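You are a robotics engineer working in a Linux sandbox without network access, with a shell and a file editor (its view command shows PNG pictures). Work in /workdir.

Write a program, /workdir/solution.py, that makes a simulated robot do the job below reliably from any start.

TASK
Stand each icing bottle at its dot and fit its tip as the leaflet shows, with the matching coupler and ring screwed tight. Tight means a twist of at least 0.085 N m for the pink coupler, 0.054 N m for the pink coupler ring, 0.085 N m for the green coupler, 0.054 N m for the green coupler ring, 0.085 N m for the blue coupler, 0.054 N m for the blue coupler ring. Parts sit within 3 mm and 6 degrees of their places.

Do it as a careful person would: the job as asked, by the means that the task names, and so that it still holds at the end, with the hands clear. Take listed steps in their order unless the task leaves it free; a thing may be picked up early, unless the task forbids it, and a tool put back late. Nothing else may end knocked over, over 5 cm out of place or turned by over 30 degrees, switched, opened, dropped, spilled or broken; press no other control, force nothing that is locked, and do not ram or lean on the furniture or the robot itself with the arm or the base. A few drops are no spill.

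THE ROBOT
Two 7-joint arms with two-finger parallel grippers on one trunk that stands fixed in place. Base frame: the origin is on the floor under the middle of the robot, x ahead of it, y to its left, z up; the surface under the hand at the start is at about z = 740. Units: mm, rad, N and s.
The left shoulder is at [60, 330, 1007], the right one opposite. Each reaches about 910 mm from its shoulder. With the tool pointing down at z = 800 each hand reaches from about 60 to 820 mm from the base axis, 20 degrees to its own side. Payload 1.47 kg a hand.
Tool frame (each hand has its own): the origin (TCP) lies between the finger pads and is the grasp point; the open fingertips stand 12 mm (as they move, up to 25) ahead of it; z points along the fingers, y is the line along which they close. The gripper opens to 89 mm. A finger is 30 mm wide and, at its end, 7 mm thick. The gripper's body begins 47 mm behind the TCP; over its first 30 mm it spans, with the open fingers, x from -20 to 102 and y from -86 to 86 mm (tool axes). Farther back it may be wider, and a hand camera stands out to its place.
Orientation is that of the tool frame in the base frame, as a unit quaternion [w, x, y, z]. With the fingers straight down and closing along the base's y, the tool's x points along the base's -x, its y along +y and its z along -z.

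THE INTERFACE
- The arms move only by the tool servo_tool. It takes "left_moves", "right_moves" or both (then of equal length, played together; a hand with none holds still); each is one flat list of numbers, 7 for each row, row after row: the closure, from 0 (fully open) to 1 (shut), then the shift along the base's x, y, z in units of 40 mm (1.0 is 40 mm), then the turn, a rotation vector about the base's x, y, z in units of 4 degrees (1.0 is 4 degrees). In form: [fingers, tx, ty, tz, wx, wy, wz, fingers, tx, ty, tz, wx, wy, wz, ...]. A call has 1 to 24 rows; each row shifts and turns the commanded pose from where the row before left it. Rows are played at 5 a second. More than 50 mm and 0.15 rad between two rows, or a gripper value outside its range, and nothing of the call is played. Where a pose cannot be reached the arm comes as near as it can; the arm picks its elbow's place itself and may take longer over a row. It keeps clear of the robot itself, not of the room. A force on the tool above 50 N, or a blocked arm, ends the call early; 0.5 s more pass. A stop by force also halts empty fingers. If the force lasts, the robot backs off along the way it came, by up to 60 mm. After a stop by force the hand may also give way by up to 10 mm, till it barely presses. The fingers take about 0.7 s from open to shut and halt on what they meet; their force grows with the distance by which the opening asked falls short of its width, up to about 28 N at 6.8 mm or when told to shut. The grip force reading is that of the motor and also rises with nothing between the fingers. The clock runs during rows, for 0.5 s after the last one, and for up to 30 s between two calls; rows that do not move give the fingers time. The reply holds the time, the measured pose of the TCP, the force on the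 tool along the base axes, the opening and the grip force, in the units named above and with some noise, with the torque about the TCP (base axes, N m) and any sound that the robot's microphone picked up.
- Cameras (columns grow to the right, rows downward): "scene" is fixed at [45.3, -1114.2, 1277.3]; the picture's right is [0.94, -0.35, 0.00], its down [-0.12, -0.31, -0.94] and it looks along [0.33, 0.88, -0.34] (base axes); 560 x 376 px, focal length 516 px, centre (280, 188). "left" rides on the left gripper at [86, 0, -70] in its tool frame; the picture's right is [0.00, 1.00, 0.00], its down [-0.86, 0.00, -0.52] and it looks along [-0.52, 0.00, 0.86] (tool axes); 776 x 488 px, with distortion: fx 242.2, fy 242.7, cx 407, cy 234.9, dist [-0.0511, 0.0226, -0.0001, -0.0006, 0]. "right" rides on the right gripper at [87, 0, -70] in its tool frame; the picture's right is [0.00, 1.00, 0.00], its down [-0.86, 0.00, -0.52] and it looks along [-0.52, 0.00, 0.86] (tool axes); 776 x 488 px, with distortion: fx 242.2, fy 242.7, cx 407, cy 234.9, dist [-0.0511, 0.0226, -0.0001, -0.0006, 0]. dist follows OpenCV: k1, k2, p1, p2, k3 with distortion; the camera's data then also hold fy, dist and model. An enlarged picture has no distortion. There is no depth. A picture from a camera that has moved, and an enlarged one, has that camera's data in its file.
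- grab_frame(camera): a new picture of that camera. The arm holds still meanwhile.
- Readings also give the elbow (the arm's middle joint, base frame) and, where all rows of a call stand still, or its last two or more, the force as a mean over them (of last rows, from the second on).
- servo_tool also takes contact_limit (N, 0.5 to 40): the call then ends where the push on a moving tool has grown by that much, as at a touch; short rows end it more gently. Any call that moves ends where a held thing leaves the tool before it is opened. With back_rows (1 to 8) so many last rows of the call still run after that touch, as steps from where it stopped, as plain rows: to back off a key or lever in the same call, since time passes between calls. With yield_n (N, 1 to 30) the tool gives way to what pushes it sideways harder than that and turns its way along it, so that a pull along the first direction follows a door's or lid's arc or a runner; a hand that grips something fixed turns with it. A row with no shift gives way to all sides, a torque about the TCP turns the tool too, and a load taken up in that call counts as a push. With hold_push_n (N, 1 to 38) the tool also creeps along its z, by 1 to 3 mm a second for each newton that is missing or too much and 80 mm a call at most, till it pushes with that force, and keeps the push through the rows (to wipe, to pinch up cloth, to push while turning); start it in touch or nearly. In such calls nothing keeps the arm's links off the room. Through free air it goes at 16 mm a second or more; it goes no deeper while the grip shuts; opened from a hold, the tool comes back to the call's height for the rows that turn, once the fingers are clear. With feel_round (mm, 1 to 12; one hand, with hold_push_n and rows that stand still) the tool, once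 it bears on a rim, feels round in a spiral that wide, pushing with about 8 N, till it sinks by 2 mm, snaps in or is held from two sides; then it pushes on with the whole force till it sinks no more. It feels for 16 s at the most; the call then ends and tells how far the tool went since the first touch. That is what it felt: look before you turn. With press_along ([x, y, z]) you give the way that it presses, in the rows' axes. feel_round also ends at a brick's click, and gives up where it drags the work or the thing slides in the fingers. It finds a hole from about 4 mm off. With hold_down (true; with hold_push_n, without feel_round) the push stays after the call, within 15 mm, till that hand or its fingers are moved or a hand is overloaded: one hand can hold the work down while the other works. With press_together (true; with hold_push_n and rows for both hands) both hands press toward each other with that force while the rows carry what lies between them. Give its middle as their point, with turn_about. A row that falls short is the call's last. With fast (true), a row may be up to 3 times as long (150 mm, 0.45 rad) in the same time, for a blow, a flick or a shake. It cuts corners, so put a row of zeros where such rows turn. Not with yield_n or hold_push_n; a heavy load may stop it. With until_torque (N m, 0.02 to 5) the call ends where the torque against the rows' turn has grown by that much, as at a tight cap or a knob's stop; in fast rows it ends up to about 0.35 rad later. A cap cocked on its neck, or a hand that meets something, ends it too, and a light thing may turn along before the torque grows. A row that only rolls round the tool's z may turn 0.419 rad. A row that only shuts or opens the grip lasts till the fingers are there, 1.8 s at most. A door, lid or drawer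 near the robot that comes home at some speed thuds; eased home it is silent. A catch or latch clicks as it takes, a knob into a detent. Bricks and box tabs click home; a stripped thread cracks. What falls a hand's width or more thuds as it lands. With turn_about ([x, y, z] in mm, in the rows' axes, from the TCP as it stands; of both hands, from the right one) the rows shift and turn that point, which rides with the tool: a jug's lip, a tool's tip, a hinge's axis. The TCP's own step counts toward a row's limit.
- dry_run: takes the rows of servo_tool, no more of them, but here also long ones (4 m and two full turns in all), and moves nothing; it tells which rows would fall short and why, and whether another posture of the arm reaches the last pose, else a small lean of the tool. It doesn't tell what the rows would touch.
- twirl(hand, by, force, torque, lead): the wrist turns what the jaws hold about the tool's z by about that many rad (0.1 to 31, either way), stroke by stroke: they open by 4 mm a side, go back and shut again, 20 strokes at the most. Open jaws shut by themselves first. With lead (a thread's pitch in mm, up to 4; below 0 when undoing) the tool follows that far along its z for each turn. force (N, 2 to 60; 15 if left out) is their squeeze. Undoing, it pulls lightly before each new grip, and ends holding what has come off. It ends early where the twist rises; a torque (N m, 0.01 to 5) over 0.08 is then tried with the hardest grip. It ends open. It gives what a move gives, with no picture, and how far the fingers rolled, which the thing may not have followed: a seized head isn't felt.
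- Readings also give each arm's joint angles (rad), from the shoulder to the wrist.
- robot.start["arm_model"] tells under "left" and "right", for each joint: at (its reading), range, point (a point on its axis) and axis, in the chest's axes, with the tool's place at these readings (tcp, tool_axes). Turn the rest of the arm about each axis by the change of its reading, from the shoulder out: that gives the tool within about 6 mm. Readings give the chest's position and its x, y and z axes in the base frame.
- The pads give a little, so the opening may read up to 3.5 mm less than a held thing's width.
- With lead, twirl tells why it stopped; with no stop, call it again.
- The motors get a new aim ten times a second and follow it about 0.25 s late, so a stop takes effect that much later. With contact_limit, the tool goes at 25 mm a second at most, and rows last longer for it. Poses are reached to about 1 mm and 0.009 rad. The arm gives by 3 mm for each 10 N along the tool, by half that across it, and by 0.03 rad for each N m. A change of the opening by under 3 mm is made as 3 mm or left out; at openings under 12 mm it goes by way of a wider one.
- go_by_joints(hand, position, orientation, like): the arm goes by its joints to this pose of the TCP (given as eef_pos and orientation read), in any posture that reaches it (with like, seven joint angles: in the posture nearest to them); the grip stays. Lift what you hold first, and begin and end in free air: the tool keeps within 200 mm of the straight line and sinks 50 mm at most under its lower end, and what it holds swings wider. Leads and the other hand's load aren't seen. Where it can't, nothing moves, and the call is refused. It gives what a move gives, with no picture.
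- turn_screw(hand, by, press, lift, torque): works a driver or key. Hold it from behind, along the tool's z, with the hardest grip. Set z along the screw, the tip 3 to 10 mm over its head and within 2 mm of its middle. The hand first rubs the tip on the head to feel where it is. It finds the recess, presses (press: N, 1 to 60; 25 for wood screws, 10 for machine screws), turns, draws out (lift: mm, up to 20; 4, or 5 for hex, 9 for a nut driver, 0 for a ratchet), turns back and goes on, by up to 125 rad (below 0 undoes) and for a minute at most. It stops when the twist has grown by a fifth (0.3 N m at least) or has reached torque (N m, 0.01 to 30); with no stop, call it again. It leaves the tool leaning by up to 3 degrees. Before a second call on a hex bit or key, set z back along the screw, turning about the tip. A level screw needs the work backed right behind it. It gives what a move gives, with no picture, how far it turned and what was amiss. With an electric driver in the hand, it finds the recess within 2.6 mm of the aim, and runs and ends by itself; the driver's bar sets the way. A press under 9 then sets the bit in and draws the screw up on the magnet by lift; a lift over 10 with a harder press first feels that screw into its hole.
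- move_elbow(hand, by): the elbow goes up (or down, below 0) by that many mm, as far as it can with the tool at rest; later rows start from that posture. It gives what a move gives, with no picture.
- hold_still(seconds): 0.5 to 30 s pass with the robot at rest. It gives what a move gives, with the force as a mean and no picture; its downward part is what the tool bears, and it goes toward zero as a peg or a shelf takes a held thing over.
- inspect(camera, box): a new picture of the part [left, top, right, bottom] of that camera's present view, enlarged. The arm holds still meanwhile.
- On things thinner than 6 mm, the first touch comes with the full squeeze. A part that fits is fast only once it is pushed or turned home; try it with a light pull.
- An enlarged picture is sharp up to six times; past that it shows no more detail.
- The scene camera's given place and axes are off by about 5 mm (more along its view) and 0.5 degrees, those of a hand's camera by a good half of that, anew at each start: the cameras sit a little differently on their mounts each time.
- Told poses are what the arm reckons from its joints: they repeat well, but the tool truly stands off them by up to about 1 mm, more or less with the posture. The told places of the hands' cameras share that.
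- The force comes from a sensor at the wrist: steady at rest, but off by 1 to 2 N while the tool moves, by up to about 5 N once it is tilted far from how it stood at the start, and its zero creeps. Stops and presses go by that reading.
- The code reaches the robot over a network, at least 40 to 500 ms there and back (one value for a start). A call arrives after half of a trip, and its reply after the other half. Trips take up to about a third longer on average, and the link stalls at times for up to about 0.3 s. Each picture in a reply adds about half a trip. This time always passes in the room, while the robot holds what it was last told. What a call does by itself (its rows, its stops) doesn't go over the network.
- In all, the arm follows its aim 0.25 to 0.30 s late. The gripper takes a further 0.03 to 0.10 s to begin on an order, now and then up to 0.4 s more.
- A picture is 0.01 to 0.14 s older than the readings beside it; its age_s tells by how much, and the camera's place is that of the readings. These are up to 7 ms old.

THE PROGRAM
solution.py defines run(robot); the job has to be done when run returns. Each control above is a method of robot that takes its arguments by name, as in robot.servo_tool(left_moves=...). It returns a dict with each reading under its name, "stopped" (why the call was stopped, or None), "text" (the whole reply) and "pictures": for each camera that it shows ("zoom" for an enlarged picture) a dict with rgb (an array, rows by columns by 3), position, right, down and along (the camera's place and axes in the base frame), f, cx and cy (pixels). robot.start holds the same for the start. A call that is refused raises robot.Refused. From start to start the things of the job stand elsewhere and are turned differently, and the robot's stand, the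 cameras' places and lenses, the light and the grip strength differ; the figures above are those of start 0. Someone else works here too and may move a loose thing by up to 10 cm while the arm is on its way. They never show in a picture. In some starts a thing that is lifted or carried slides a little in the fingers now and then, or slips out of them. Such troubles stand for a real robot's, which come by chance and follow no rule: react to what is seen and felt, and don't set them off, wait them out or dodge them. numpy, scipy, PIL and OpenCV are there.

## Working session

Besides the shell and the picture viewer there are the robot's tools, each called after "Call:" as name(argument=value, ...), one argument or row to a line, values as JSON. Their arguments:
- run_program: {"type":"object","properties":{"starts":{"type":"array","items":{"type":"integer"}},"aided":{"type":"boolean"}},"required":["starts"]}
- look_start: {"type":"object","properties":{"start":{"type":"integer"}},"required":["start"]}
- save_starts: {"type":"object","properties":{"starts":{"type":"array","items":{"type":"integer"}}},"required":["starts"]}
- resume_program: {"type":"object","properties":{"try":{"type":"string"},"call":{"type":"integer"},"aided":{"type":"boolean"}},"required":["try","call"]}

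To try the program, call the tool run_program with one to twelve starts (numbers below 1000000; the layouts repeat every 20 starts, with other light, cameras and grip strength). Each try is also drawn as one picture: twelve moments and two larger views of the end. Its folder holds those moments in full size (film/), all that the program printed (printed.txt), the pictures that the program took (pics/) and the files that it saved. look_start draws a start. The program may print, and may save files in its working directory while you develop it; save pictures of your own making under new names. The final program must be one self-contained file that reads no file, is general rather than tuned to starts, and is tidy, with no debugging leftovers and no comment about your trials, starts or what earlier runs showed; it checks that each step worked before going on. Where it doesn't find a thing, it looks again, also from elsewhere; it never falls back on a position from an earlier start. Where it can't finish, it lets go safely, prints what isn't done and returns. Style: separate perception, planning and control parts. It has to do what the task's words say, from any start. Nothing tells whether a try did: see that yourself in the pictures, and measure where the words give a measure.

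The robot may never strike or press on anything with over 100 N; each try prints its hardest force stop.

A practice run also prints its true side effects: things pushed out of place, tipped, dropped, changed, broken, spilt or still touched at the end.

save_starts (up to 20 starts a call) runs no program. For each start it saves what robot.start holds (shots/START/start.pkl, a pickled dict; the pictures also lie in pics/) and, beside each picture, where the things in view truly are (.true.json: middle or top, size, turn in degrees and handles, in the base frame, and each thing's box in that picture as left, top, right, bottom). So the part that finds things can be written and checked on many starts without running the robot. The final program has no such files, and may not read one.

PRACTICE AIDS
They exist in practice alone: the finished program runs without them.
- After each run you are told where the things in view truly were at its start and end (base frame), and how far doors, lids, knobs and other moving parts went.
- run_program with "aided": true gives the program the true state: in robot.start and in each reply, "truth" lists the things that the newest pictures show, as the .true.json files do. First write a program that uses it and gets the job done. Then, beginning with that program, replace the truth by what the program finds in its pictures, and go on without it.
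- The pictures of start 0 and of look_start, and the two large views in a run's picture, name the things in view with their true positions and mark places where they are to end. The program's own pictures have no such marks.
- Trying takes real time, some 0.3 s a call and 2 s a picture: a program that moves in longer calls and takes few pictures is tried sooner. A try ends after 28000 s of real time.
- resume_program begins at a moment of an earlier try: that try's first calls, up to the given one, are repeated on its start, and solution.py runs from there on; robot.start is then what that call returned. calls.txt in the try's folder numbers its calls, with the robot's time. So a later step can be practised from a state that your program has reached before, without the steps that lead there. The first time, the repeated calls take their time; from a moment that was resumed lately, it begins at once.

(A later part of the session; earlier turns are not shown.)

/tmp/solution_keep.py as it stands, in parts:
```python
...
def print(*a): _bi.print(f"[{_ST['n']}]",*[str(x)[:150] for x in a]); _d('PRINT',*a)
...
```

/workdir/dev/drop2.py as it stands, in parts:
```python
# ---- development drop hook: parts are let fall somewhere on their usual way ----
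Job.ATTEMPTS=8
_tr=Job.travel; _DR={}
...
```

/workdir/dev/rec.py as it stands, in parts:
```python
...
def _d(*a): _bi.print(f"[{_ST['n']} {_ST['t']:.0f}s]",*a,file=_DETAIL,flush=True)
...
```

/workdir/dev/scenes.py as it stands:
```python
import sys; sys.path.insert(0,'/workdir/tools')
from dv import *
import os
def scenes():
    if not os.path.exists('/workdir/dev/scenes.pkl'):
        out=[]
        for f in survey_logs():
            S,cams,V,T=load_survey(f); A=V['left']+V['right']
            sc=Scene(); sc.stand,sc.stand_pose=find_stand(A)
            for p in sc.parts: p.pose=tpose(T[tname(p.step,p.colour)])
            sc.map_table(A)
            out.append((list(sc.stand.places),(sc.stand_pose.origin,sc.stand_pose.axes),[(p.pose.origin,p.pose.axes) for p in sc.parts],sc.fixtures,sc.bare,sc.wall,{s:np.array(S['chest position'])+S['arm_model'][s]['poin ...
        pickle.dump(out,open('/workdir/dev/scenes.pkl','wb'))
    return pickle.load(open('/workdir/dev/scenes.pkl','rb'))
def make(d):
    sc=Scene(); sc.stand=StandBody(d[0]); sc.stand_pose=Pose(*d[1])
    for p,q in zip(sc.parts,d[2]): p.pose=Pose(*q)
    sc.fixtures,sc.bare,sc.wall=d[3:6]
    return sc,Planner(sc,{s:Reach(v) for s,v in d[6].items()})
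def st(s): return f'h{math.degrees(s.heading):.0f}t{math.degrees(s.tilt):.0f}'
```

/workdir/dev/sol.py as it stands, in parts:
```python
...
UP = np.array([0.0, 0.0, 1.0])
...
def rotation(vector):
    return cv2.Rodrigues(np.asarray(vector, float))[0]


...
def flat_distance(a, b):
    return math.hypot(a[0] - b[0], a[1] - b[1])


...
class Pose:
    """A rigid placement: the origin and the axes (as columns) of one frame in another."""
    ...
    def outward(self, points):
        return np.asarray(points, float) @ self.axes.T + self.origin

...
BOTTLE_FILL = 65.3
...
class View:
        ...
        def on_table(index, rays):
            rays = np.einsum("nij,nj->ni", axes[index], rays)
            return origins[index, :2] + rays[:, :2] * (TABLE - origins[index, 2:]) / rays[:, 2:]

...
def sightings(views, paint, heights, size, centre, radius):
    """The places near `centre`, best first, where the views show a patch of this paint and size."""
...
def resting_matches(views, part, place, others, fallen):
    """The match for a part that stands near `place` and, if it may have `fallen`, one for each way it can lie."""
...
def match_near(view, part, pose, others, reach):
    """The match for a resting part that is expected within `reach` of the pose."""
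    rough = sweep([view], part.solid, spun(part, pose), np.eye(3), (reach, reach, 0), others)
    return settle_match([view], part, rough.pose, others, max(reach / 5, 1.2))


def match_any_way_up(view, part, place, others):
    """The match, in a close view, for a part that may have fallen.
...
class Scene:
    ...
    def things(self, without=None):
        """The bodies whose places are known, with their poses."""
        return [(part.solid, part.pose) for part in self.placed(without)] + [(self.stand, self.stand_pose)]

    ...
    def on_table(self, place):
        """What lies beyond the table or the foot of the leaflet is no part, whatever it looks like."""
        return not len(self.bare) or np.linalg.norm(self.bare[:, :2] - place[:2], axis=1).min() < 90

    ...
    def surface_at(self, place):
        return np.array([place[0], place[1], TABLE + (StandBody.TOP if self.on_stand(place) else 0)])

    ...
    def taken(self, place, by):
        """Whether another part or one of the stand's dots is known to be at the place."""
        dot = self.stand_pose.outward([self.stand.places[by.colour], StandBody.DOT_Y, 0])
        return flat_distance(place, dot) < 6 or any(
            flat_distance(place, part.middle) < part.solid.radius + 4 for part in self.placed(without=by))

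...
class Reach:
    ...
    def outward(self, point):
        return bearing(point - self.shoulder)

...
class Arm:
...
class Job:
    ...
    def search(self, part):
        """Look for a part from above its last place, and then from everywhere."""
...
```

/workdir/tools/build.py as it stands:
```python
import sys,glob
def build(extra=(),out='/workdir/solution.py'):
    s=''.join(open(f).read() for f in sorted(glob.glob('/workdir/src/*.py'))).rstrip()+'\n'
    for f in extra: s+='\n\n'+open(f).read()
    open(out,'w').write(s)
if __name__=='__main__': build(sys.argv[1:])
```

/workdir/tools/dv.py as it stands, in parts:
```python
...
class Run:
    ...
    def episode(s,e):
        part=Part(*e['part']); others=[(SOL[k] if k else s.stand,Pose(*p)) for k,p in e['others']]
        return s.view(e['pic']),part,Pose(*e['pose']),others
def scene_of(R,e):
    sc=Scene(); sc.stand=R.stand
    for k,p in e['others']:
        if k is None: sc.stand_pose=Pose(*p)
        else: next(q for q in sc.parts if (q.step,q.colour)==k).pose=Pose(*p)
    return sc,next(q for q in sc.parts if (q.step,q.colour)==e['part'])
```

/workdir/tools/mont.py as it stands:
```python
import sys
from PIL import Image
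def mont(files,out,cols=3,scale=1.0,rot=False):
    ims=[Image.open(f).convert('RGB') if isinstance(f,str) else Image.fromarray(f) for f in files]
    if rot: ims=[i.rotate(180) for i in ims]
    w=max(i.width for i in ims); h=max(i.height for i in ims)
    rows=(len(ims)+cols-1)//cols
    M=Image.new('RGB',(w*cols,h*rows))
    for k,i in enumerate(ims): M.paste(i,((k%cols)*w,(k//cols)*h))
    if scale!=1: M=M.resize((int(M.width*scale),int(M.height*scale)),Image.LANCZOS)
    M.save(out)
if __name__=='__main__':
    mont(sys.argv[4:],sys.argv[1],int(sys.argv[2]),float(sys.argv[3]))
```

View /workdir/view/a.png

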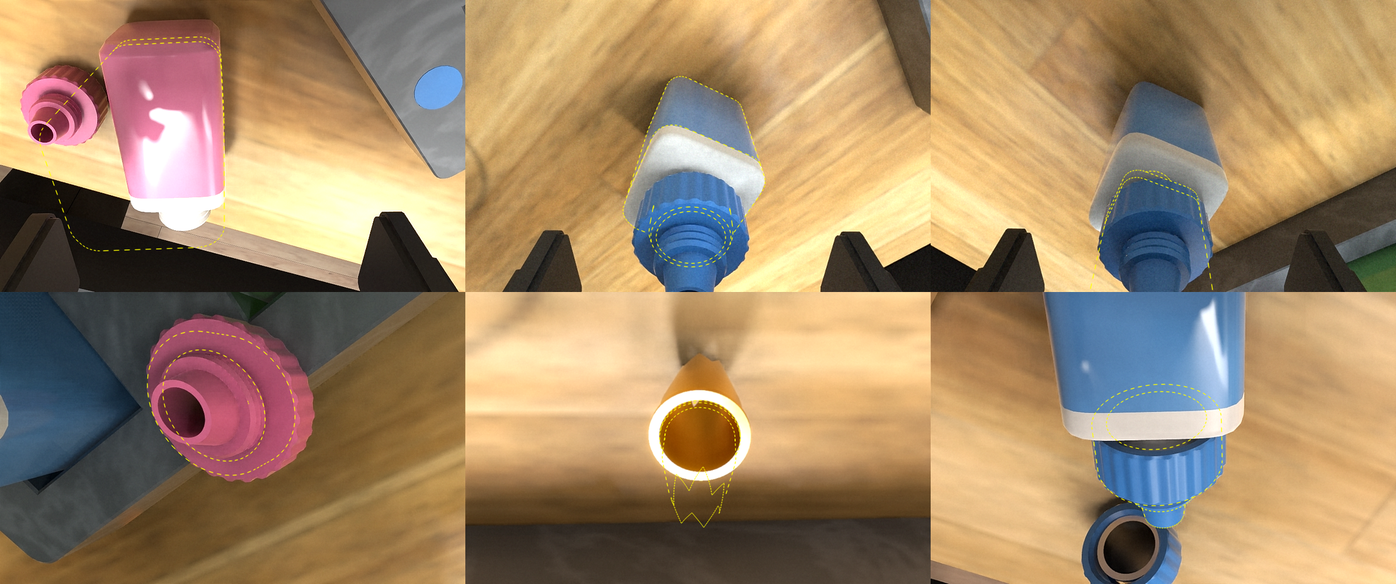

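```bash
cd /workdir; cat > /tmp/e4.py <<'E'
import sys; sys.path.insert(0,'/workdir/tools'); from ed import sub
sub('34','''def find_stand(views):''','''def part_sightings(views, part, centre, radius):
    heights = {"bottle": (15, 40), "coupler": (8, 20), "ring": (8,), "tip": (5, 15)}[part.step]
    return sightings(views, part.paint, (1,) if part.paint == "steel" else heights, part.solid.radius, centre, radius)


def find_stand(views):''')
sub('34','''    heights = {"bottle": (15, 40), "coupler": (8, 20), "ring": (8,), "tip": (5, 15)}[part.step]
    places = sightings(views, part.paint, (1,) if part.paint == "steel" else heights, part.solid.radius, centre, radius)
    places = [place for place in places if scene.on_table(place) and not scene.taken(place, part)
              and all(flat_distance(place, other) > 25 for other in ruled_out)]
''','''    places = [place for place in part_sightings(views, part, centre, radius)
              if scene.on_table(place) and not scene.taken(place, part)
              and all(flat_distance(place, other) > 25 for other in ruled_out)]
''')
sub('34','''def match_any_way_up(view, part, place, others):''','''def match_any_way_up(view, part, scene):''')
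sub('34','''    poses = [match.pose for match in resting_matches([view], part, place, others, fallen=True)]
    over = Pose(UP * min(part.solid.height, BOTTLE_FILL), rotation([math.pi, 0, 0]))
    poses += [pose @ over for pose in {"ring": poses, "bottle": poses[1:2]}.get(part.step, ())]
''','''    others, places = scene.things(without=part), [part.middle, *part_sightings([view], part, part.middle, 45)[:1]]
    poses = [match.pose for place in places
             for match in resting_matches([view], part, scene.surface_at(place), others, fallen=True)]
    over = Pose(UP * min(part.solid.height, BOTTLE_FILL), rotation([math.pi, 0, 0]))
    poses += [pose @ over for pose in poses if part.step == "ring" or (part.step == "bottle" and 1 < pose.lean < 2)]
''')
sub('60','''        others = self.scene.things(without=part)
        match = match_near(view, part, part.pose, others, 8)
''','''        match = match_near(view, part, part.pose, self.scene.things(without=part), 8)
''')
sub('60','match_any_way_up(view, part, self.scene.surface_at(part.middle), others)','match_any_way_up(view, part, self.scene)')
E
python /tmp/e4.py; cat > dev/t48.py <<'E'
"""match_any_way_up on all logged close views of loose parts that were being identified"""
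import sys; sys.path.insert(0,'/workdir/tools')
from dv import *
k=int(sys.argv[1]); n=0; t0=time.time()
for d in sorted(glob.glob('runs/02[3-6]*')+glob.glob('runs/03[1-3]*'))[k::2]:
    try: R=Run(d)
    except Exception: continue
    by={}
    for e in R.episodes:
        if e['f']=='match_near' and e['truth']: by.setdefault((e['pic'],e['part']),[]).append(e)
    for (i,key),es in by.items():
        e=es[0]; t=e['truth']
        if len(es)<2 or t['centre'][2]>800 or t['centre'][2]==768: continue
        v,part,pose,others=R.episode(e)
        mid=pose.outward(UP*part.solid.height/2)
        if v.focal[0]<250 or flat_distance(mid,t['centre'])>45: continue
        sc,part=scene_of(R,e); part.pose=pose
        m=match_any_way_up(v,part,sc); n+=1
        err=np.linalg.norm(m.pose.outward(UP*part.solid.height/2)-t['centre'])
        if err>4 or abs(math.degrees(m.pose.lean)-t['tilt'])>12: print(d[5:],i,part.name,t['tilt'],t['centre'][2],f'err {err:.0f} lean {math.degrees(m.pose.lean):.0f} {m.edges:.2f} {m.paint:.2f} {m.seen:.2f}',flush=True)
print(n,time.time()-t0)
E
(OMP_NUM_THREADS=1 timeout 570 python dev/t48.py 0 & sleep 3; OMP_NUM_THREADS=1 timeout 570 python dev/t48.py 1; wait); cat dev/t25.py | head -50
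```

```text
025_start449 18 pink bottle 90 762.0 err 33 lean 180 0.37 0.80 0.93
026_start521 135 blue coupler 90 762.0 err 6 lean 90 0.29 0.90 0.85
026_start521 183 blue bottle 0 787.0 err 41 lean 180 0.32 0.85 0.85
026_start521 294 steel tip 114 749.0 err 12 lean 106 0.26 0.02 1.00
026_start521 352 steel tip 114 749.0 err 12 lean 0 0.21 0.23 0.64
026_start521 430 steel tip 114 749.0 err 4 lean 106 0.19 0.45 1.00
026_start521 493 steel tip 114 749.0 err 12 lean 0 0.19 0.23 0.65
026_start521 502 steel tip 114 749.0 err 4 lean 106 0.21 0.54 1.00
033_start563 140 gold tip 180 757.0 err 18 lean 0 0.26 0.87 0.91
033_start572 191 pink ring 34 754.0 err 8 lean 180 0.27 0.97 0.97
033_start576 53 green bottle 180 787.0 err 52 lean 90 0.27 0.39 0.97
033_start576 139 green bottle 180 787.0 err 30 lean 90 0.24 0.94 1.00
033_start576 165 green bottle 180 787.0 err 46 lean 90 0.28 0.42 1.00
033_start576 167 green bottle 180 787.0 err 35 lean 90 0.27 0.87 1.00
127 126.89090299606323
131 129.32593774795532
from scenes import *
import collections
rng=np.random.default_rng(int(sys.argv[1])); D=scenes(); tally=collections.Counter(); N=int(sys.argv[2])
def case():
    i=rng.integers(20); sc,P=make(D[i]); k=rng.choice(eval(os.environ.get("K","range(12)")))
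    for p in sc.parts[:k]: p.pose=sc.seat(p); p.mounted=True
    p=sc.parts[k]; pts=P.obstacles(without=p); lean=math.radians(rng.choice([*np.degrees(p.solid.lying),*np.degrees(p.solid.lying),0]))
    a,b=p.middle,sc.seat(p).origin; mode=rng.integers(2)
    while True:
        place=a+(b-a)*rng.uniform()+rng.normal(0,50,3); place[2]=TABLE; yaw=rng.uniform(0,6.28)
        if sc.on_stand(place,3): continue
        p.pose=p.resting(place,yaw,lean); gap=cKDTree(pts).query(p.skin)[0].min()
        if any(sc.on_stand(x,0) for x in p.skin[::5]) or gap<3 or any(flat_distance(place,o.middle)<o.solid.radius+p.solid.radius for o in sc.placed(without=p)): continue
        if mode==0 or gap<7: return i,sc,P,p,gap
        if rng.uniform()<.003: mode=0
for n in range(N):
    i,sc,P,p,gap=case(); stances={s:P.parking(s) for s in P.reaches}; busy='left' if p.middle[1]>0 else 'right'; t0=time.time()
    head=f'L{i} {p.name} {p.middle[:2].round()} lean{math.degrees(p.pose.lean):.0f} gap{gap:.0f}'; out=[]; ok=False; worst=0
    for step in range(8):
        t1=time.time(); plan=next(P.transfers(p,stances,busy),None); worst=max(worst,time.time()-t1)
        if not plan:
            out.append('NOPLAN'); pts=P.obstacles(without=p); c=sc.stand_pose.inward(p.middle)
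            out.append(f"local {c[:2].round()} yaw {math.degrees(wrapped(bearing(p.pose.axes[:,2])-sc.stand_pose.yaw)):.0f} true {len(cheapest(P.true_grasps(p,pts)))} rough {len(cheapest(P.rough_grasps(p,pts)))} near "+str([(o.name,round(flat_distance(o.middle,p.middle))) for o in sc.placed(p) if flat_distance(o.middle,p.middle)<75])+f' fix {cKDTree(sc.fixtures).query(p.middle)[0]:.0f}'); break
        g=plan.grasp; hold=g.stance.pose.inverse()@p.pose
        try:
            s,o=P.overlook(p,busy); tag='O'; P.route(s,stances[s],o,89); stances[s]=o
            stances['left' if g.side=='right' else 'right']=P.parking('left' if g.side=='right' else 'right'); busy=g.side
            tag='A'; P.route(busy,stances[busy],g.stance.shifted(UP*(p.solid.height-p.grip+41)),g.opening)
            tag='C'; P.route(busy,g.stance,plan.setting.shifted(UP*((plan.berth.lead_in if plan.berth else 0)+22)),p.kind.width,p,hold)
        except Trouble: out.append('NOROUTE'+tag+' '+st(g.stance)+'>'+st(plan.setting)); break
        stances[busy]=plan.setting.shifted(UP*50)
        if plan.berth: ok=True; out.append(f"H{busy[0]}{math.degrees(g.stance.tilt):.0f}>{math.degrees(plan.setting.tilt):.0f}"); break
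        q=plan.setting.pose@hold; mid=q.outward(UP*p.solid.height/2); before=p.pose.lean
        lean=0 if q.lean<math.radians(p.kind.rights+1) else min(np.radians(np.degrees(p.solid.lying)),key=lambda l:abs(l-q.lean))
        p.pose=p.resting(np.array([*mid[:2],TABLE]),bearing(q.axes[:,2])+(0 if g.true else rng.uniform(-.7,.7)),lean)
        out.append(('P' if not g.true else 'S' if abs(before-lean)<.1 else 'R')+busy[0]+(f'{math.degrees(g.stance.tilt):.0f}>{math.degrees(plan.setting.tilt):.0f}/{math.degrees(q.lean):.0f}' if abs(before-lean)>.1 else ''))
    tally[''.join(o[0] for o in out)+('' if ok else ' FAIL')]+=1
    if not ok or worst>8 or len(out)>3 or len(sys.argv)>3: print(head,out,ok,round(worst,1),flush=True)
print(tally)
```

```bash
cd /workdir/dev; cat scenes.py | head -30; sed -i 's/sc.on_stand(place,3)/sc.on_stand(place)/; s/sc.on_stand(x,0)/sc.on_stand(x)/' t25.py; (K="[3,4,5]" OMP_NUM_THREADS=1 timeout 500 python t25.py 1 60 v | cut -c1-150 | tail -45 > /tmp/o1 & sleep 3; K="[0,1,2,6,7,9,10]" OMP_NUM_THREADS=1 timeout 500 python t25.py 2 100 | cut -c1-200 > /tmp/o2; wait); cat /tmp/o1 /tmp/o2
```

```text
import sys; sys.path.insert(0,'/workdir/tools')
from dv import *
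import os
def scenes():
    if not os.path.exists('/workdir/dev/scenes.pkl'):
        out=[]
        for f in survey_logs():
            S,cams,V,T=load_survey(f); A=V['left']+V['right']
            sc=Scene(); sc.stand,sc.stand_pose=find_stand(A)
            for p in sc.parts: p.pose=tpose(T[tname(p.step,p.colour)])
            sc.map_table(A)
            out.append((list(sc.stand.places),(sc.stand_pose.origin,sc.stand_pose.axes),[(p.pose.origin,p.pose.axes) for p in sc.parts],sc.fixtures,sc.bare,sc.wall,{s:np.array(S['chest position'])+S['arm_model'][s]['point'][0] for s in cams}))
        pickle.dump(out,open('/workdir/dev/scenes.pkl','wb'))
    return pickle.load(open('/workdir/dev/scenes.pkl','rb'))
def make(d):
    sc=Scene(); sc.stand=StandBody(d[0]); sc.stand_pose=Pose(*d[1])
    for p,q in zip(sc.parts,d[2]): p.pose=Pose(*q)
    sc.fixtures,sc.bare,sc.wall=d[3:6]
    return sc,Planner(sc,{s:Reach(v) for s,v in d[6].items()})
def st(s): return f'h{math.degrees(s.heading):.0f}t{math.degrees(s.tilt):.0f}'
L3 blue coupler [464.  37.] lean0 gap6 ['Hr0>0'] True 0.5
L16 green coupler [524. 107.] lean0 gap3 ['Hl45>45'] True 0.5
L11 blue coupler [390. 202.] lean122 gap203 ['Rr-30>60/32', 'Hr0>0'] True 0.3
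L18 pink coupler [320.  77.] lean0 gap114 ['Hl0>0'] True 0.3
L13 green coupler [428. 272.] lean180 gap82 ['Rl60>-30/90', 'Rl60>-30/0', 'Hl0>0'] True 0.4
L0 pink coupler [553. 119.] lean122 gap6 ['Sl', 'Rl-30>60/32', 'Hl0>0'] True 0.3
L7 pink coupler [463. 113.] lean180 gap36 ['Rl-30>60/90', 'Rl0>58/32', 'Hl0>0'] True 0.6
L12 green coupler [558. 116.] lean122 gap6 ['Sl', 'Rl60>-30/32', 'Hl0>0'] True 0.3
L19 pink coupler [452. 256.] lean122 gap79 ['Sl', 'Rr60>-30/32', 'Hr0>0'] True 0.3
L2 pink coupler [583. -78.] lean180 gap12 ['Sr', 'Rl60>-30/90', 'Rl45>-29/16', 'Hr0>0'] True 4.4
L13 blue coupler [485. 210.] lean90 gap4 ['Pl', 'Rl60>-14/16', 'Hl0>0'] True 2.4
L2 pink coupler [ 551. -103.] lean90 gap36 ['Sr', 'Rl60>-30/0', 'Hr0>0'] True 0.2
L3 blue coupler [686.  47.] lean90 gap38 ['Sl', 'Rr30>-28/32', 'Hr0>0'] True 0.3
L16 pink coupler [324.  70.] lean180 gap82 ['Sl', 'Rl60>-30/90', 'Rl45>-29/16', 'Hl0>0'] True 5.6
L19 blue coupler [628. 423.] lean180 gap209 ['Rl60>-30/90', 'Rl60>-30/0', 'Hl0>0'] True 0.2
L12 pink coupler [502. 273.] lean122 gap64 ['Sl', 'Rr60>-30/32', 'Hr0>0'] True 0.3
L7 pink coupler [356. 107.] lean90 gap99 ['Rl30>-28/32', 'Hl0>0'] True 0.3
L12 green coupler [629.  64.] lean90 gap7 ['Pl', 'Rl-30>28/32', 'Hl0>0'] True 3.2
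L0 blue coupler [337. 258.] lean122 gap174 ['Sl', 'Rl-30>60/32', 'Hl0>0'] True 0.3
L12 green coupler [442. 258.] lean90 gap107 ['Rl-30>44/16', 'Hl0>0'] True 0.3
L2 blue coupler [689.  34.] lean180 gap13 ['Sl', 'Rl60>-30/90', 'Rl45>-29/16', 'Hl15>15'] True 8.6
L6 pink coupler [486.  91.] lean0 gap153 ['Hl0>0'] True 0.3
L2 pink coupler [ 507. -108.] lean90 gap79 ['Rl60>2/32', 'Hr0>0'] True 0.3
L19 blue coupler [667. 207.] lean122 gap20 ['Sl', 'Rr-30>60/32', 'Hl0>0'] True 0.3
L4 blue coupler [504. 241.] lean122 gap7 ['Pl', 'Rr60>-30/32', 'Hl0>0'] True 2.1
L1 blue coupler [350. 150.] lean90 gap184 ['Rr-30>44/16', 'Hr0>0'] True 0.3
L3 green coupler [522.  75.] lean90 gap23 ['Sl', 'Rl-30>44/16', 'Hr0>0'] True 0.4
L19 blue coupler [619. 218.] lean0 gap4 ['Hl0>0'] True 0.3
L10 blue coupler [340. -71.] lean122 gap27 ['Sr', 'Rl60>-30/32', 'Hl0>0'] True 0.6
L19 green coupler [510. 121.] lean180 gap6 ['Sl', 'Rl60>-30/90', 'Rl45>-29/16', 'Hl0>0'] True 6.4
L5 green coupler [471. 154.] lean180 gap101 ['Rl60>-30/90', 'Rl45>-29/16', 'Hl0>0'] True 0.5
L5 pink coupler [567. 131.] lean90 gap3 ['Sr', 'Rr60>2/32', 'Hr0>0'] True 0.3
L15 pink coupler [315. 219.] lean90 gap38 ['Rr-30>44/16', 'Hl0>0'] True 0.3
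L9 blue coupler [ 357. -254.] lean122 gap6 ['Pr', 'Sr', 'Rl-30>60/32', 'Hr0>0'] True 3.5
L11 green coupler [449.  22.] lean122 gap5 ['Pl', 'Rl60>-30/32', 'Hl0>0'] True 4.8
L9 green coupler [400. -70.] lean0 gap4 ['Hr45>45'] True 0.6
L17 blue coupler [425. -52.] lean90 gap5 ['Sl', 'Rl45>-13/32', 'Hr0>0'] True 0.3
L5 pink coupler [522. 229.] lean122 gap44 ['Sl', 'Rl-30>60/32', 'Hl0>0'] True 0.4
L9 pink coupler [335. -86.] lean122 gap54 ['Sr', 'Rl60>-30/32', 'Hr0>0'] True 0.3
L17 blue coupler [424.  38.] lean122 gap35 ['Sl', 'Rr-30>60/32', 'Hr0>0'] True 0.4
L1 green coupler [499. -54.] lean122 gap5 ['Pr', 'Rr-30>60/32', 'Hr0>0'] True 5.0
L6 green coupler [473. -20.] lean122 gap44 ['Sr', 'Rl-30>60/32', 'Hr0>0'] True 0.4
L17 blue coupler [428. -58.] lean180 gap4 ['Sl', 'Rl60>-20/100', 'Rl45>-13/32', 'Hl15>15'] True 9.3
L9 pink coupler [356.  20.] lean90 gap57 ['Rr-30>28/32', 'Hr0>0'] True 0.4
Counter({'SRH': 19, 'RH': 9, 'SRRH': 8, 'PRH': 8, 'RRH': 7, 'H': 7, 'PSRH': 2})
L0 green bottle [500. 291.] lean180 gap23 ['Sl', 'Rl-30>40/110', 'Sl', 'Rl-15>61/14', 'Hl0>0'] True 0.5
L9 green ring [ 368. -288.] lean180 gap4 ['Sr', 'Rr60>-30/90', 'Rr45>0/45', 'Hr0>0'] True 6.4
L18 pink ring [ 564. -218.] lean180 gap5 ['Sr', 'Rr60>-30/90', 'Rr45>0/45', 'Hr0>0'] True 8.2
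L1 copper tip [ 454. -185.] lean180 gap5 ['Sr', 'Rl60>-30/90', 'Sl', 'Hr60>-41'] True 2.6
L5 green ring [607. -98.] lean180 gap4 ['Pr', 'Rl60>-30/90', 'Rl45>0/45', 'Hl0>0'] True 8.1
L7 blue bottle [494. 173.] lean180 gap41 ['Sl', 'Rl60>-30/90', 'Rl45>-45/0', 'Hl0>0'] True 0.4
L1 gold tip [ 380. -175.] lean180 gap6 ['Sr', 'Rl60>-30/90', 'Sl', 'Hr60>-41'] True 1.7
L19 gold tip [ 690. -151.] lean180 gap13 ['Sr', 'Rr60>-30/90', 'Sr', 'Hl60>-41'] True 1.9
L16 blue bottle [696.  97.] lean180 gap25 ['Sl', 'Rr60>-30/90', 'Rr45>-31/14', 'Hl0>0'] True 0.3
L7 pink bottle [669. 273.] lean180 gap49 ['Sl', 'Rl60>-30/90', 'Rl45>-45/0', 'Hl0>0'] True 0.3
L17 copper tip [ 563. -257.] lean180 gap6 ['NOPLAN', "local [121.  65.] yaw 98 true 0 rough 0 near [('blue bottle', 66), ('blue coupler', 66)] fix 77"] False 3.4
L3 blue bottle [ 621. -111.] lean180 gap5 ['Sr', 'Rr60>-20/100', 'Rr60>-30/0', 'Hr0>0'] True 0.3
L19 blue bottle [624. 224.] lean180 gap5 ['Sl', 'Rl-30>60/90', 'Rl-15>68/7', 'Hl0>0'] True 0.2
L4 green bottle [575. 307.] lean180 gap5 ['Sl', 'Rl60>-30/90', 'Rl60>-30/0', 'Hl0>0'] True 0.3
L17 pink ring [ 394. -162.] lean180 gap39 ['Sl', 'Rl60>-20/100', 'Rl45>0/45', 'Hl0>0'] True 29.5
L18 green bottle [659. 127.] lean180 gap4 ['Sl', 'Rl60>-10/110', 'Sl', 'Rl-15>75/0', 'Hl0>0'] True 0.2
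L11 blue bottle [464.  27.] lean180 gap4 ['Sl', 'Rl60>-30/90', 'Rl45>-45/0', 'Hl0>0'] True 0.4
L18 green bottle [558. 111.] lean180 gap22 ['Sl', 'Rl60>-10/110', 'Sl', 'Rl-15>75/0', 'Hl0>0'] True 0.3
L8 blue bottle [ 595. -164.] lean90 gap6 ['Pr', 'Sl', 'Rl-15>61/14', 'Hl15>15'] True 0.8
L6 pink bottle [513. -49.] lean180 gap10 ['Sr', 'Rr60>-30/90', 'Rr45>-45/0', 'Hr0>0'] True 0.4
L3 pink ring [ 336. -269.] lean180 gap123 ['Sl', 'Rl-30>60/90', 'Rl-15>52/23', 'Hl0>0'] True 33.5
L2 green ring [ 757. -185.] lean90 gap4 ['NOPLAN', 'local [ -52. -101.] yaw 121 true 0 rough 0 near [] fix 15'] False 1.9
L5 green bottle [767. 183.] lean180 gap43 ['Sl', 'Rl60>-30/90', 'Rl45>-45/0', 'Hl0>0'] True 0.2
L8 green bottle [456.  80.] lean180 gap4 ['Sl', 'Rl45>-25/110', 'Sl', 'Rl0>76/14', 'Hl0>0'] True 0.4
L17 copper tip [562. -75.] lean101 gap6 ['NOPLAN', "local [-61.  64.] yaw 5 true 0 rough 0 near [('pink bottle', 59), ('pink coupler', 59), ('gold tip', 59)] fix 60"] False 6.4
L2 pink bottle [793.  64.] lean180 gap45 ['Sl', 'Rr60>-30/90', 'Rr45>-38/7', 'Hr0>0'] True 0.2
L18 green bottle [712. 329.] lean180 gap172 ['Sl', 'Rl60>-10/110', 'Sl', 'Rl-30>60/0', 'Hl0>0'] True 0.2
L0 pink ring [683.  10.] lean90 gap4 ['NOPLAN', 'local [-211.   59.] yaw 36 true 0 rough 0 near [] fix 6'] False 2.3
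L9 gold tip [ 515. -145.] lean180 gap6 ['Sr', 'Rl60>-30/90', 'Sl', 'Hl60>-41'] True 2.1
L9 green bottle [396. 103.] lean90 gap7 ['Pl', 'Sl', 'Rr45>-31/14', 'Hr0>0'] True 1.0
L19 pink bottle [586. 309.] lean180 gap8 ['Sl', 'Rl60>-30/90', 'Rl45>-45/0', 'Hl0>0'] True 0.3
L18 green ring [574. -75.] lean180 gap13 ['Sr', 'Rr60>-30/90', 'Rr45>0/45', 'Hr0>0'] True 3.3
L19 pink bottle [664. 165.] lean90 gap6 ['Pl', 'Sl', 'Rr60>-30/0', 'Hr0>0'] True 1.0
L0 green ring [484. -47.] lean90 gap19 ['Pr', 'Rl-15>52/23', 'Hr0>0'] True 8.2
L13 copper tip [474.   1.] lean180 gap4 ['Sr', 'Rr60>-30/90', 'Sr', 'Hr60>-41'] True 1.3
L14 copper tip [ 672. -196.] lean101 gap4 ['NOPLAN', 'local [ 139. -126.] yaw 121 true 0 rough 0 near [] fix 13'] False 2.2
Counter({'SRRH': 16, 'H': 16, 'SRH': 13, 'RRH': 9, 'PRH': 8, 'SH': 7, 'RH': 6, 'SRSRH': 5, 'SRSH': 5, 'Nl FAIL': 5, 'PH': 4, 'PSRH': 3, 'PRRH': 1, 'PSH': 1, 'RSH': 1})
```

```bash
cd /workdir; sed -i 's/^Job.ATTEMPTS=8/Job.ATTEMPTS=10/' dev/drop2.py; cat >> dev/rec.py <<'E'
_uw=Arm.unwind
def _unwind(s):
    a=s.angles; _uw(s); _d('UNWIND',s.side,a,'->',s.angles)
Arm.unwind=_unwind
_dg=Job.drag
def _drag(s,p,plan): _d('DRAG',p.name,p.askew,len(p.misses)); _dg(s,p,plan)
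Job.drag=_drag
E
python tools/build.py dev/rec.py dev/drop2.py; awk 'length>120' src/*.py
```

```text
(no output)
```

Call:
run_program(
  starts=[572,574,576,563,562,580,581,587],
  aided=true,
)

```text
start 572: the program ran to its end; ended at 1289 s after 678 calls; force stops 0; side effects: none; picture: runs/034_start572/film.png
truly, at the start (base frame, mm): icing bottle stand middle [561.0, 18.0, 758.0], turned -34.0 degrees; pink icing bottle middle [759.0, 235.0, 787.0], turned -2.0 degrees; gold star tip middle [610.0, -244.0, 757.0], turned -75.0 degrees; green icing bottle middle [677.0, 403.0, 787.0], turned 149.0 degrees; copper leaf tip middle [664.0, -188.0, 757.0], turned -49.0 degrees; blue icing bottle middle [684.0, 194.0, 787.0], turned 91.0 degrees; steel round tip middle [628.0, -303.0, 757.0], turned 119.0 degrees; pink coupler middle [567.0, 272.0, 757.0], turned -39.0 degrees; pink coupler ring middle [439.0, -246.0, 746.0], turned -8.0 degrees; green coupler middle [487.0, 371.0, 757.0], turned -176.0 degrees; green coupler ring middle [573.0, -346.0, 746.0], turned 1.0 degrees; blue coupler middle [561.0, 367.0, 757.0], turned -10.0 degrees; blue coupler ring middle [503.0, -152.0, 746.0], turned -80.0 degrees
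truly, at the end (base frame, mm): icing bottle stand middle [561.0, 18.0, 758.0], turned -34.0 degrees; pink icing bottle middle [496.0, 74.0, 793.0], turned -37.0 degrees; gold star tip middle [496.0, 74.0, 870.0], turned -102.0 degrees; green icing bottle middle [566.0, 27.0, 793.0], turned 146.0 degrees; copper leaf tip middle [566.0, 27.0, 870.0], turned -63.0 degrees; blue icing bottle middle [636.0, -22.0, 793.0], turned 54.0 degrees; steel round tip middle [636.0, -22.0, 870.0], turned -124.0 degrees; pink coupler middle [496.0, 74.0, 846.0], turned -53.0 degrees; pink coupler ring middle [496.0, 74.0, 852.0], turned -32.0 degrees; green coupler middle [566.0, 27.0, 846.0], turned 167.0 degrees; green coupler ring middle [566.0, 27.0, 852.0], turned -89.0 degrees; blue coupler middle [636.0, -22.0, 846.0], turned 43.0 degrees; blue coupler ring middle [636.0, -22.0, 852.0], turned -103.0 degrees; icing bottle leaflet middle [911.0, 101.0, 873.0], turned -88.0 degrees
[43] pink bottle: DEV DROP 11/4
[140] green bottle: DEV DROP 12/4
[213] pink coupler: DEV DROP 3/3
[270] green coupler: DEV DROP 5/3
[376] copper tip: DEV DROP 1/2
[429] steel tip: DEV DROP 2/2
[500] pink ring: DEV DROP 5/2
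[605] green ring: DEV DROP 3/2
[678] All three bottles are fitted.
calls 678 time 1289

start 574: the program ran to its end; ended at 1395 s after 732 calls; force stops 0; side effects: none; picture: runs/034_start574/film.png
truly, at the start (base frame, mm): icing bottle stand middle [501.0, -118.0, 758.0], turned 18.0 degrees; pink icing bottle middle [689.0, 100.0, 787.0], turned 44.0 degrees; gold star tip middle [606.0, -505.0, 757.0], turned 146.0 degrees; green icing bottle middle [564.0, 150.0, 787.0], turned -18.0 degrees; copper leaf tip middle [608.0, -302.0, 757.0], turned -23.0 degrees; blue icing bottle middle [580.0, 72.0, 787.0], turned 150.0 degrees; steel round tip middle [603.0, -362.0, 757.0], turned -32.0 degrees; pink coupler middle [466.0, 66.0, 757.0], turned -154.0 degrees; pink coupler ring middle [535.0, -398.0, 746.0], turned 63.0 degrees; green coupler middle [389.0, 74.0, 757.0], turned -20.0 degrees; green coupler ring middle [376.0, -494.0, 746.0], turned -87.0 degrees; blue coupler middle [426.0, 215.0, 757.0], turned -94.0 degrees; blue coupler ring middle [492.0, -271.0, 746.0], turned -65.0 degrees; icing bottle leaflet middle [758.0, -216.0, 873.0], turned -90.0 degrees
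truly, at the end (base frame, mm): icing bottle stand middle [501.0, -118.0, 758.0], turned 18.0 degrees; pink icing bottle middle [417.0, -135.0, 793.0], turned 16.0 degrees; gold star tip middle [416.0, -134.0, 870.0], turned 148.0 degrees; green icing bottle middle [498.0, -109.0, 793.0], turned -75.0 degrees; copper leaf tip middle [497.0, -109.0, 870.0], turned 42.0 degrees; blue icing bottle middle [579.0, -83.0, 793.0], turned -163.0 degrees; steel round tip middle [579.0, -83.0, 870.0], turned 30.0 degrees; pink coupler middle [417.0, -135.0, 846.0], turned -6.0 degrees; pink coupler ring middle [417.0, -135.0, 852.0], turned 179.0 degrees; green coupler middle [498.0, -109.0, 846.0], turned -17.0 degrees; green coupler ring middle [498.0, -109.0, 852.0], turned -83.0 degrees; blue coupler middle [579.0, -83.0, 846.0], turned -93.0 degrees; blue coupler ring middle [579.0, -83.0, 852.0], turned -63.0 degrees; icing bottle leaflet middle [758.0, -216.0, 873.0], turned -90.0 degrees
[40] pink bottle: DEV DROP 1/4
[96] green bottle: DEV DROP 2/4
[171] pink coupler: DEV DROP 3/3
[318] blue coupler: DEV DROP 10/3
[394] copper tip: DEV DROP 9/3
[431] copper tip: stopped in row 2 (left hand): the arm was blocked (forearm on something outside); the commanded pose is now the measured one
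[522] steel tip: DEV DROP 8/2
[575] pink ring: DEV DROP 4/3
[664] green ring: DEV DROP 8/3
[732] All three bottles are fitted.
calls 732 time 1395

start 576: the program ran to its end; ended at 1653 s after 890 calls; force stops 0; side effects: none; picture: runs/034_start576/film.png
truly, at the start (base frame, mm): icing bottle stand middle [550.0, 27.0, 758.0], turned -14.0 degrees; pink icing bottle middle [676.0, 338.0, 787.0], turned -104.0 degrees; gold star tip middle [722.0, -372.0, 757.0], turned 23.0 degrees; green icing bottle middle [718.0, 420.0, 787.0], turned 165.0 degrees; copper leaf tip middle [578.0, -140.0, 757.0], turned 7.0 degrees; blue icing bottle middle [592.0, 230.0, 787.0], turned -178.0 degrees; steel round tip middle [637.0, -168.0, 757.0], turned -148.0 degrees; pink coupler middle [510.0, 262.0, 757.0], turned -104.0 degrees; pink coupler ring middle [527.0, -228.0, 746.0], turned 77.0 degrees; green coupler middle [605.0, 320.0, 757.0], turned 64.0 degrees; green coupler ring middle [616.0, -271.0, 746.0], turned 117.0 degrees; blue coupler middle [415.0, 340.0, 757.0], turned 37.0 degrees; blue coupler ring middle [564.0, -87.0, 746.0], turned -8.0 degrees
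truly, at the end (base frame, mm): icing bottle stand middle [550.0, 28.0, 758.0], turned -14.0 degrees; pink icing bottle middle [470.0, 59.0, 793.0], turned -106.0 degrees; gold star tip middle [470.0, 59.0, 870.0], turned 23.0 degrees; green icing bottle middle [552.0, 37.0, 793.0], turned 76.0 degrees; copper leaf tip middle [553.0, 37.0, 870.0], turned 98.0 degrees; blue icing bottle middle [635.0, 16.0, 793.0], turned 163.0 degrees; steel round tip middle [635.0, 16.0, 870.0], turned -167.0 degrees; pink coupler middle [470.0, 59.0, 846.0], turned -32.0 degrees; pink coupler ring middle [470.0, 59.0, 852.0], turned 75.0 degrees; green coupler middle [552.0, 37.0, 846.0], turned 64.0 degrees; green coupler ring middle [552.0, 37.0, 852.0], turned -157.0 degrees; blue coupler middle [635.0, 16.0, 846.0], turned 59.0 degrees; blue coupler ring middle [635.0, 16.0, 852.0], turned -51.0 degrees; icing bottle leaflet middle [847.0, -56.0, 873.0], turned -91.0 degrees
[42] pink bottle: DEV DROP 13/4
[138] green bottle: DEV DROP 4/4
[268] pink coupler: DEV DROP 3/3
[422] blue coupler: DEV DROP 8/3
[497] copper tip: DEV DROP 6/3
[595] steel tip: DEV DROP 8/3
[677] green ring: DEV DROP 9/3
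[797] blue ring: DEV DROP 5/4
[890] All three bottles are fitted.
calls 890 time 1653

start 563: the program ran to its end; ended at 1741 s after 784 calls; force stops 0; side effects: none; picture: runs/034_start563/film.png
truly, at the start (base frame, mm): icing bottle stand middle [537.0, -103.0, 758.0], turned -88.0 degrees; pink icing bottle middle [540.0, 89.0, 787.0], turned 150.0 degrees; gold star tip middle [697.0, -398.0, 757.0], turned 143.0 degrees; green icing bottle middle [618.0, 201.0, 787.0], turned -15.0 degrees; copper leaf tip middle [529.0, -348.0, 757.0], turned 31.0 degrees; blue icing bottle middle [666.0, -37.0, 787.0], turned 72.0 degrees; steel round tip middle [494.0, -285.0, 757.0], turned 157.0 degrees; pink coupler middle [414.0, 43.0, 757.0], turned 144.0 degrees; pink coupler ring middle [359.0, -384.0, 746.0], turned -130.0 degrees; green coupler middle [475.0, 159.0, 757.0], turned -42.0 degrees; green coupler ring middle [495.0, -416.0, 746.0], turned 112.0 degrees; blue coupler middle [415.0, 347.0, 757.0], turned -52.0 degrees; blue coupler ring middle [452.0, -171.0, 746.0], turned -1.0 degrees
truly, at the end (base frame, mm): icing bottle stand middle [537.0, -103.0, 758.0], turned -88.0 degrees; pink icing bottle middle [544.0, -18.0, 793.0], turned -177.0 degrees; gold star tip middle [544.0, -18.0, 870.0], turned 135.0 degrees; green icing bottle middle [547.0, -102.0, 793.0], turned -91.0 degrees; copper leaf tip middle [547.0, -103.0, 870.0], turned 41.0 degrees; blue icing bottle middle [550.0, -188.0, 793.0], turned 92.0 degrees; steel round tip middle [550.0, -188.0, 870.0], turned 172.0 degrees; pink coupler middle [544.0, -18.0, 846.0], turned 146.0 degrees; pink coupler ring middle [544.0, -18.0, 852.0], turned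 -93.0 degrees; green coupler middle [547.0, -102.0, 846.0], turned -64.0 degrees; green coupler ring middle [547.0, -102.0, 852.0], turned 117.0 degrees; blue coupler middle [550.0, -188.0, 846.0], turned 131.0 degrees; blue coupler ring middle [550.0, -188.0, 852.0], turned -14.0 degrees; icing bottle leaflet middle [825.0, 43.0, 873.0], turned -86.0 degrees
[40] pink bottle: DEV DROP 5/4
[89] green bottle: stopped in row 11 (left hand): the held thing left the tool; the commanded pose is now the measured one
[112] green bottle: stopped in row 5 (left hand): the held thing left the tool; the commanded pose is now the measured one
[164] blue bottle: DEV DROP 2/4
[236] green coupler: DEV DROP 1/3
[292] blue coupler: DEV DROP 10/5
[396] gold tip: DEV DROP 12/3
[541] steel tip: DEV DROP 4/4
[592] pink ring: DEV DROP 3/3
[736] blue ring: DEV DROP 8/6
[784] All three bottles are fitted.
calls 784 time 1741

start 562: the program ran to its end; ended at 1378 s after 653 calls; force stops 0; side effects: none; picture: runs/034_start562/film.png
truly, at the start (base frame, mm): icing bottle stand middle [658.0, -124.0, 758.0], turned 86.0 degrees; pink icing bottle middle [820.0, 121.0, 787.0], turned -137.0 degrees; gold star tip middle [604.0, -521.0, 757.0], turned 136.0 degrees; green icing bottle middle [783.0, 218.0, 787.0], turned 26.0 degrees; copper leaf tip middle [705.0, -338.0, 757.0], turned -114.0 degrees; blue icing bottle middle [704.0, 97.0, 787.0], turned 33.0 degrees; steel round tip middle [646.0, -465.0, 757.0], turned -16.0 degrees; pink coupler middle [533.0, -40.0, 757.0], turned -149.0 degrees; pink coupler ring middle [516.0, -268.0, 746.0], turned 119.0 degrees; green coupler middle [452.0, 80.0, 757.0], turned 84.0 degrees; green coupler ring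 middle [583.0, -426.0, 746.0], turned -105.0 degrees; blue coupler middle [618.0, 104.0, 757.0], turned 159.0 degrees; blue coupler ring middle [633.0, -310.0, 746.0], turned 174.0 degrees
truly, at the end (base frame, mm): icing bottle stand middle [658.0, -124.0, 758.0], turned 86.0 degrees; pink icing bottle middle [641.0, -208.0, 793.0], turned -94.0 degrees; gold star tip middle [641.0, -208.0, 870.0], turned 147.0 degrees; green icing bottle middle [648.0, -123.0, 793.0], turned -7.0 degrees; copper leaf tip middle [648.0, -123.0, 870.0], turned -126.0 degrees; blue icing bottle middle [655.0, -39.0, 793.0], turned -6.0 degrees; steel round tip middle [655.0, -38.0, 870.0], turned -6.0 degrees; pink coupler middle [641.0, -208.0, 846.0], turned 17.0 degrees; pink coupler ring middle [641.0, -208.0, 852.0], turned 110.0 degrees; green coupler middle [648.0, -123.0, 846.0], turned 85.0 degrees; green coupler ring middle [648.0, -123.0, 852.0], turned -98.0 degrees; blue coupler middle [655.0, -39.0, 846.0], turned 149.0 degrees; blue coupler ring middle [655.0, -39.0, 852.0], turned -180.0 degrees; icing bottle leaflet middle [859.0, -221.0, 873.0], turned -89.0 degrees
[69] green bottle: DEV DROP 20/4
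[127] blue bottle: DEV DROP 2/2
[182] pink coupler: DEV DROP 6/3
[209] pink coupler: stopped in row 8 (right hand): the held thing left the tool; the commanded pose is now the measured one
[334] blue coupler: DEV DROP 2/4
[393] gold tip: DEV DROP 2/2
[446] copper tip: DEV DROP 2/2
[518] pink ring: DEV DROP 6/4
[580] green ring: DEV DROP 7/2
[653] All three bottles are fitted.
calls 653 time 1378

start 580: the program ran to its end; ended at 1728 s after 870 calls; force stops 0; side effects: none; picture: runs/034_start580/film.png
truly, at the start (base frame, mm): icing bottle stand middle [465.0, 36.0, 758.0], turned -171.0 degrees; pink icing bottle middle [444.0, 271.0, 787.0], turned 48.0 degrees; gold star tip middle [539.0, -212.0, 757.0], turned 66.0 degrees; green icing bottle middle [502.0, 526.0, 787.0], turned 127.0 degrees; copper leaf tip middle [574.0, -85.0, 757.0], turned 49.0 degrees; blue icing bottle middle [583.0, 301.0, 787.0], turned 54.0 degrees; steel round tip middle [665.0, -212.0, 757.0], turned -40.0 degrees; pink coupler middle [471.0, 351.0, 757.0], turned -120.0 degrees; pink coupler ring middle [504.0, -145.0, 746.0], turned -36.0 degrees; green coupler middle [400.0, 350.0, 757.0], turned 53.0 degrees; green coupler ring middle [481.0, -365.0, 746.0], turned -165.0 degrees; blue coupler middle [306.0, 414.0, 757.0], turned 109.0 degrees; blue coupler ring middle [394.0, -121.0, 746.0], turned -103.0 degrees; icing bottle leaflet middle [768.0, 108.0, 873.0], turned -89.0 degrees
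truly, at the end (base frame, mm): icing bottle stand middle [465.0, 36.0, 758.0], turned -171.0 degrees; pink icing bottle middle [550.0, 39.0, 793.0], turned 7.0 degrees; gold star tip middle [550.0, 39.0, 870.0], turned 85.0 degrees; green icing bottle middle [466.0, 26.0, 793.0], turned -173.0 degrees; copper leaf tip middle [466.0, 26.0, 870.0], turned 53.0 degrees; blue icing bottle middle [382.0, 13.0, 793.0], turned 97.0 degrees; steel round tip middle [432.0, -7.0, 783.0], turned 20.0 degrees; pink coupler middle [550.0, 39.0, 846.0], turned -101.0 degrees; pink coupler ring middle [550.0, 39.0, 852.0], turned -38.0 degrees; green coupler middle [466.0, 26.0, 846.0], turned 71.0 degrees; green coupler ring middle [466.0, 26.0, 852.0], turned -152.0 degrees; blue coupler middle [382.0, 13.0, 846.0], turned 119.0 degrees; blue coupler ring middle [394.0, -121.0, 746.0], turned -103.0 degrees; icing bottle leaflet middle [768.0, 108.0, 873.0], turned -89.0 degrees
[41] pink bottle: stopped in row 11 (left hand): the held thing left the tool; the commanded pose is now the measured one
[90] green bottle: DEV DROP 6/4
[139] blue bottle: DEV DROP 3/3
[188] pink coupler: DEV DROP 11/2
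[276] blue coupler: DEV DROP 2/2
[356] copper tip: DEV DROP 2/3
[407] steel tip: DEV DROP 11/2
[675] steel tip: the fingers did not close on it
[692] steel tip: the fingers did not close on it
[708] steel tip: the fingers did not close on it
[724] steel tip: the fingers did not close on it
[740] steel tip: the fingers did not close on it
[757] steel tip: the fingers did not close on it
[773] steel tip: the fingers did not close on it
[796] pink ring: DEV DROP 5/3
[870] Not done: steel tip, blue ring
calls 870 time 1728

start 581: the program ran to its end; ended at 1554 s after 795 calls; force stops 0; side effects: none; picture: runs/034_start581/film.png
truly, at the start (base frame, mm): icing bottle stand middle [470.0, -122.0, 758.0], turned -9.0 degrees; pink icing bottle middle [423.0, 32.0, 787.0], turned -74.0 degrees; gold star tip middle [588.0, -405.0, 757.0], turned -41.0 degrees; green icing bottle middle [536.0, 312.0, 787.0], turned -3.0 degrees; copper leaf tip middle [497.0, -296.0, 757.0], turned -55.0 degrees; blue icing bottle middle [559.0, 50.0, 787.0], turned -115.0 degrees; steel round tip middle [444.0, -229.0, 757.0], turned 73.0 degrees; pink coupler middle [309.0, 100.0, 757.0], turned 111.0 degrees; pink coupler ring middle [445.0, -421.0, 746.0], turned -121.0 degrees; green coupler middle [501.0, 164.0, 757.0], turned -52.0 degrees; green coupler ring middle [300.0, -487.0, 746.0], turned -92.0 degrees; blue coupler middle [321.0, 271.0, 757.0], turned -85.0 degrees; blue coupler ring middle [313.0, -252.0, 746.0], turned 138.0 degrees; icing bottle leaflet middle [761.0, -41.0, 873.0], turned -80.0 degrees
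truly, at the end (base frame, mm): icing bottle stand middle [470.0, -122.0, 758.0], turned -9.0 degrees; pink icing bottle middle [388.0, -100.0, 793.0], turned -101.0 degrees; gold star tip middle [387.0, -100.0, 870.0], turned -9.0 degrees; green icing bottle middle [472.0, -113.0, 793.0], turned -9.0 degrees; copper leaf tip middle [472.0, -113.0, 870.0], turned 20.0 degrees; blue icing bottle middle [556.0, -126.0, 793.0], turned 171.0 degrees; steel round tip middle [556.0, -126.0, 870.0], turned 114.0 degrees; pink coupler middle [388.0, -100.0, 846.0], turned 99.0 degrees; pink coupler ring middle [388.0, -100.0, 852.0], turned -88.0 degrees; green coupler middle [472.0, -113.0, 846.0], turned -50.0 degrees; green coupler ring middle [472.0, -113.0, 852.0], turned 134.0 degrees; blue coupler middle [556.0, -126.0, 846.0], turned 4.0 degrees; blue coupler ring middle [556.0, -126.0, 852.0], turned 130.0 degrees; icing bottle leaflet middle [761.0, -41.0, 873.0], turned -80.0 degrees
[69] green bottle: DEV DROP 4/4
[120] blue bottle: DEV DROP 2/2
[145] blue bottle: stopped in row 5 (right hand): the held thing left the tool; the commanded pose is now the measured one
[240] pink coupler: DEV DROP 1/3
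[293] green coupler: DEV DROP 7/3
[341] blue coupler: stopped in row 12 (right hand): the held thing left the tool; the commanded pose is now the measured one
[436] gold tip: DEV DROP 7/2
[535] copper tip: DEV DROP 7/3
[625] pink ring: DEV DROP 11/3
[679] green ring: DEV DROP 8/2
[795] All three bottles are fitted.
calls 795 time 1554

start 587: the program ran to its end; ended at 1410 s after 672 calls; force stops 0; side effects: none; picture: runs/034_start587/film.png
truly, at the start (base frame, mm): icing bottle stand middle [492.0, -28.0, 758.0], turned -125.0 degrees; pink icing bottle middle [563.0, 287.0, 787.0], turned 175.0 degrees; gold star tip middle [631.0, -317.0, 757.0], turned -168.0 degrees; green icing bottle middle [627.0, 359.0, 787.0], turned -55.0 degrees; copper leaf tip middle [530.0, -211.0, 757.0], turned -105.0 degrees; blue icing bottle middle [500.0, 187.0, 787.0], turned -120.0 degrees; steel round tip middle [630.0, -212.0, 757.0], turned 66.0 degrees; pink coupler middle [414.0, 169.0, 757.0], turned -180.0 degrees; pink coupler ring middle [484.0, -271.0, 746.0], turned -30.0 degrees; green coupler middle [416.0, 235.0, 757.0], turned 69.0 degrees; green coupler ring middle [537.0, -355.0, 746.0], turned -164.0 degrees; blue coupler middle [452.0, 325.0, 757.0], turned 175.0 degrees; blue coupler ring middle [423.0, -279.0, 746.0], turned 54.0 degrees; icing bottle leaflet middle [774.0, -30.0, 873.0], turned -91.0 degrees
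truly, at the end (base frame, mm): icing bottle stand middle [492.0, -28.0, 758.0], turned -125.0 degrees; pink icing bottle middle [548.0, 35.0, 793.0], turned 144.0 degrees; gold star tip middle [549.0, 35.0, 870.0], turned -147.0 degrees; green icing bottle middle [500.0, -34.0, 793.0], turned -128.0 degrees; copper leaf tip middle [500.0, -34.0, 870.0], turned -103.0 degrees; blue icing bottle middle [451.0, -104.0, 793.0], turned -126.0 degrees; steel round tip middle [451.0, -104.0, 870.0], turned 73.0 degrees; pink coupler middle [548.0, 35.0, 846.0], turned -175.0 degrees; pink coupler ring middle [548.0, 35.0, 852.0], turned -37.0 degrees; green coupler middle [500.0, -34.0, 846.0], turned -54.0 degrees; green coupler ring middle [500.0, -34.0, 852.0], turned -136.0 degrees; blue coupler middle [451.0, -104.0, 846.0], turned -174.0 degrees; blue coupler ring middle [451.0, -104.0, 852.0], turned 46.0 degrees; icing bottle leaflet middle [774.0, -30.0, 873.0], turned -91.0 degrees
[44] pink bottle: DEV DROP 6/4
[111] blue bottle: DEV DROP 4/4
[203] pink coupler: DEV DROP 1/3
[275] green coupler: DEV DROP 3/3
[312] green coupler: stopped in row 5 (left hand): the arm was blocked; the commanded pose is now the measured one
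[436] copper tip: DEV DROP 3/3
[489] steel tip: DEV DROP 4/3
[542] pink ring: DEV DROP 4/4
[600] green ring: DEV DROP 4/3
[672] All three bottles are fitted.
calls 672 time 1410
```

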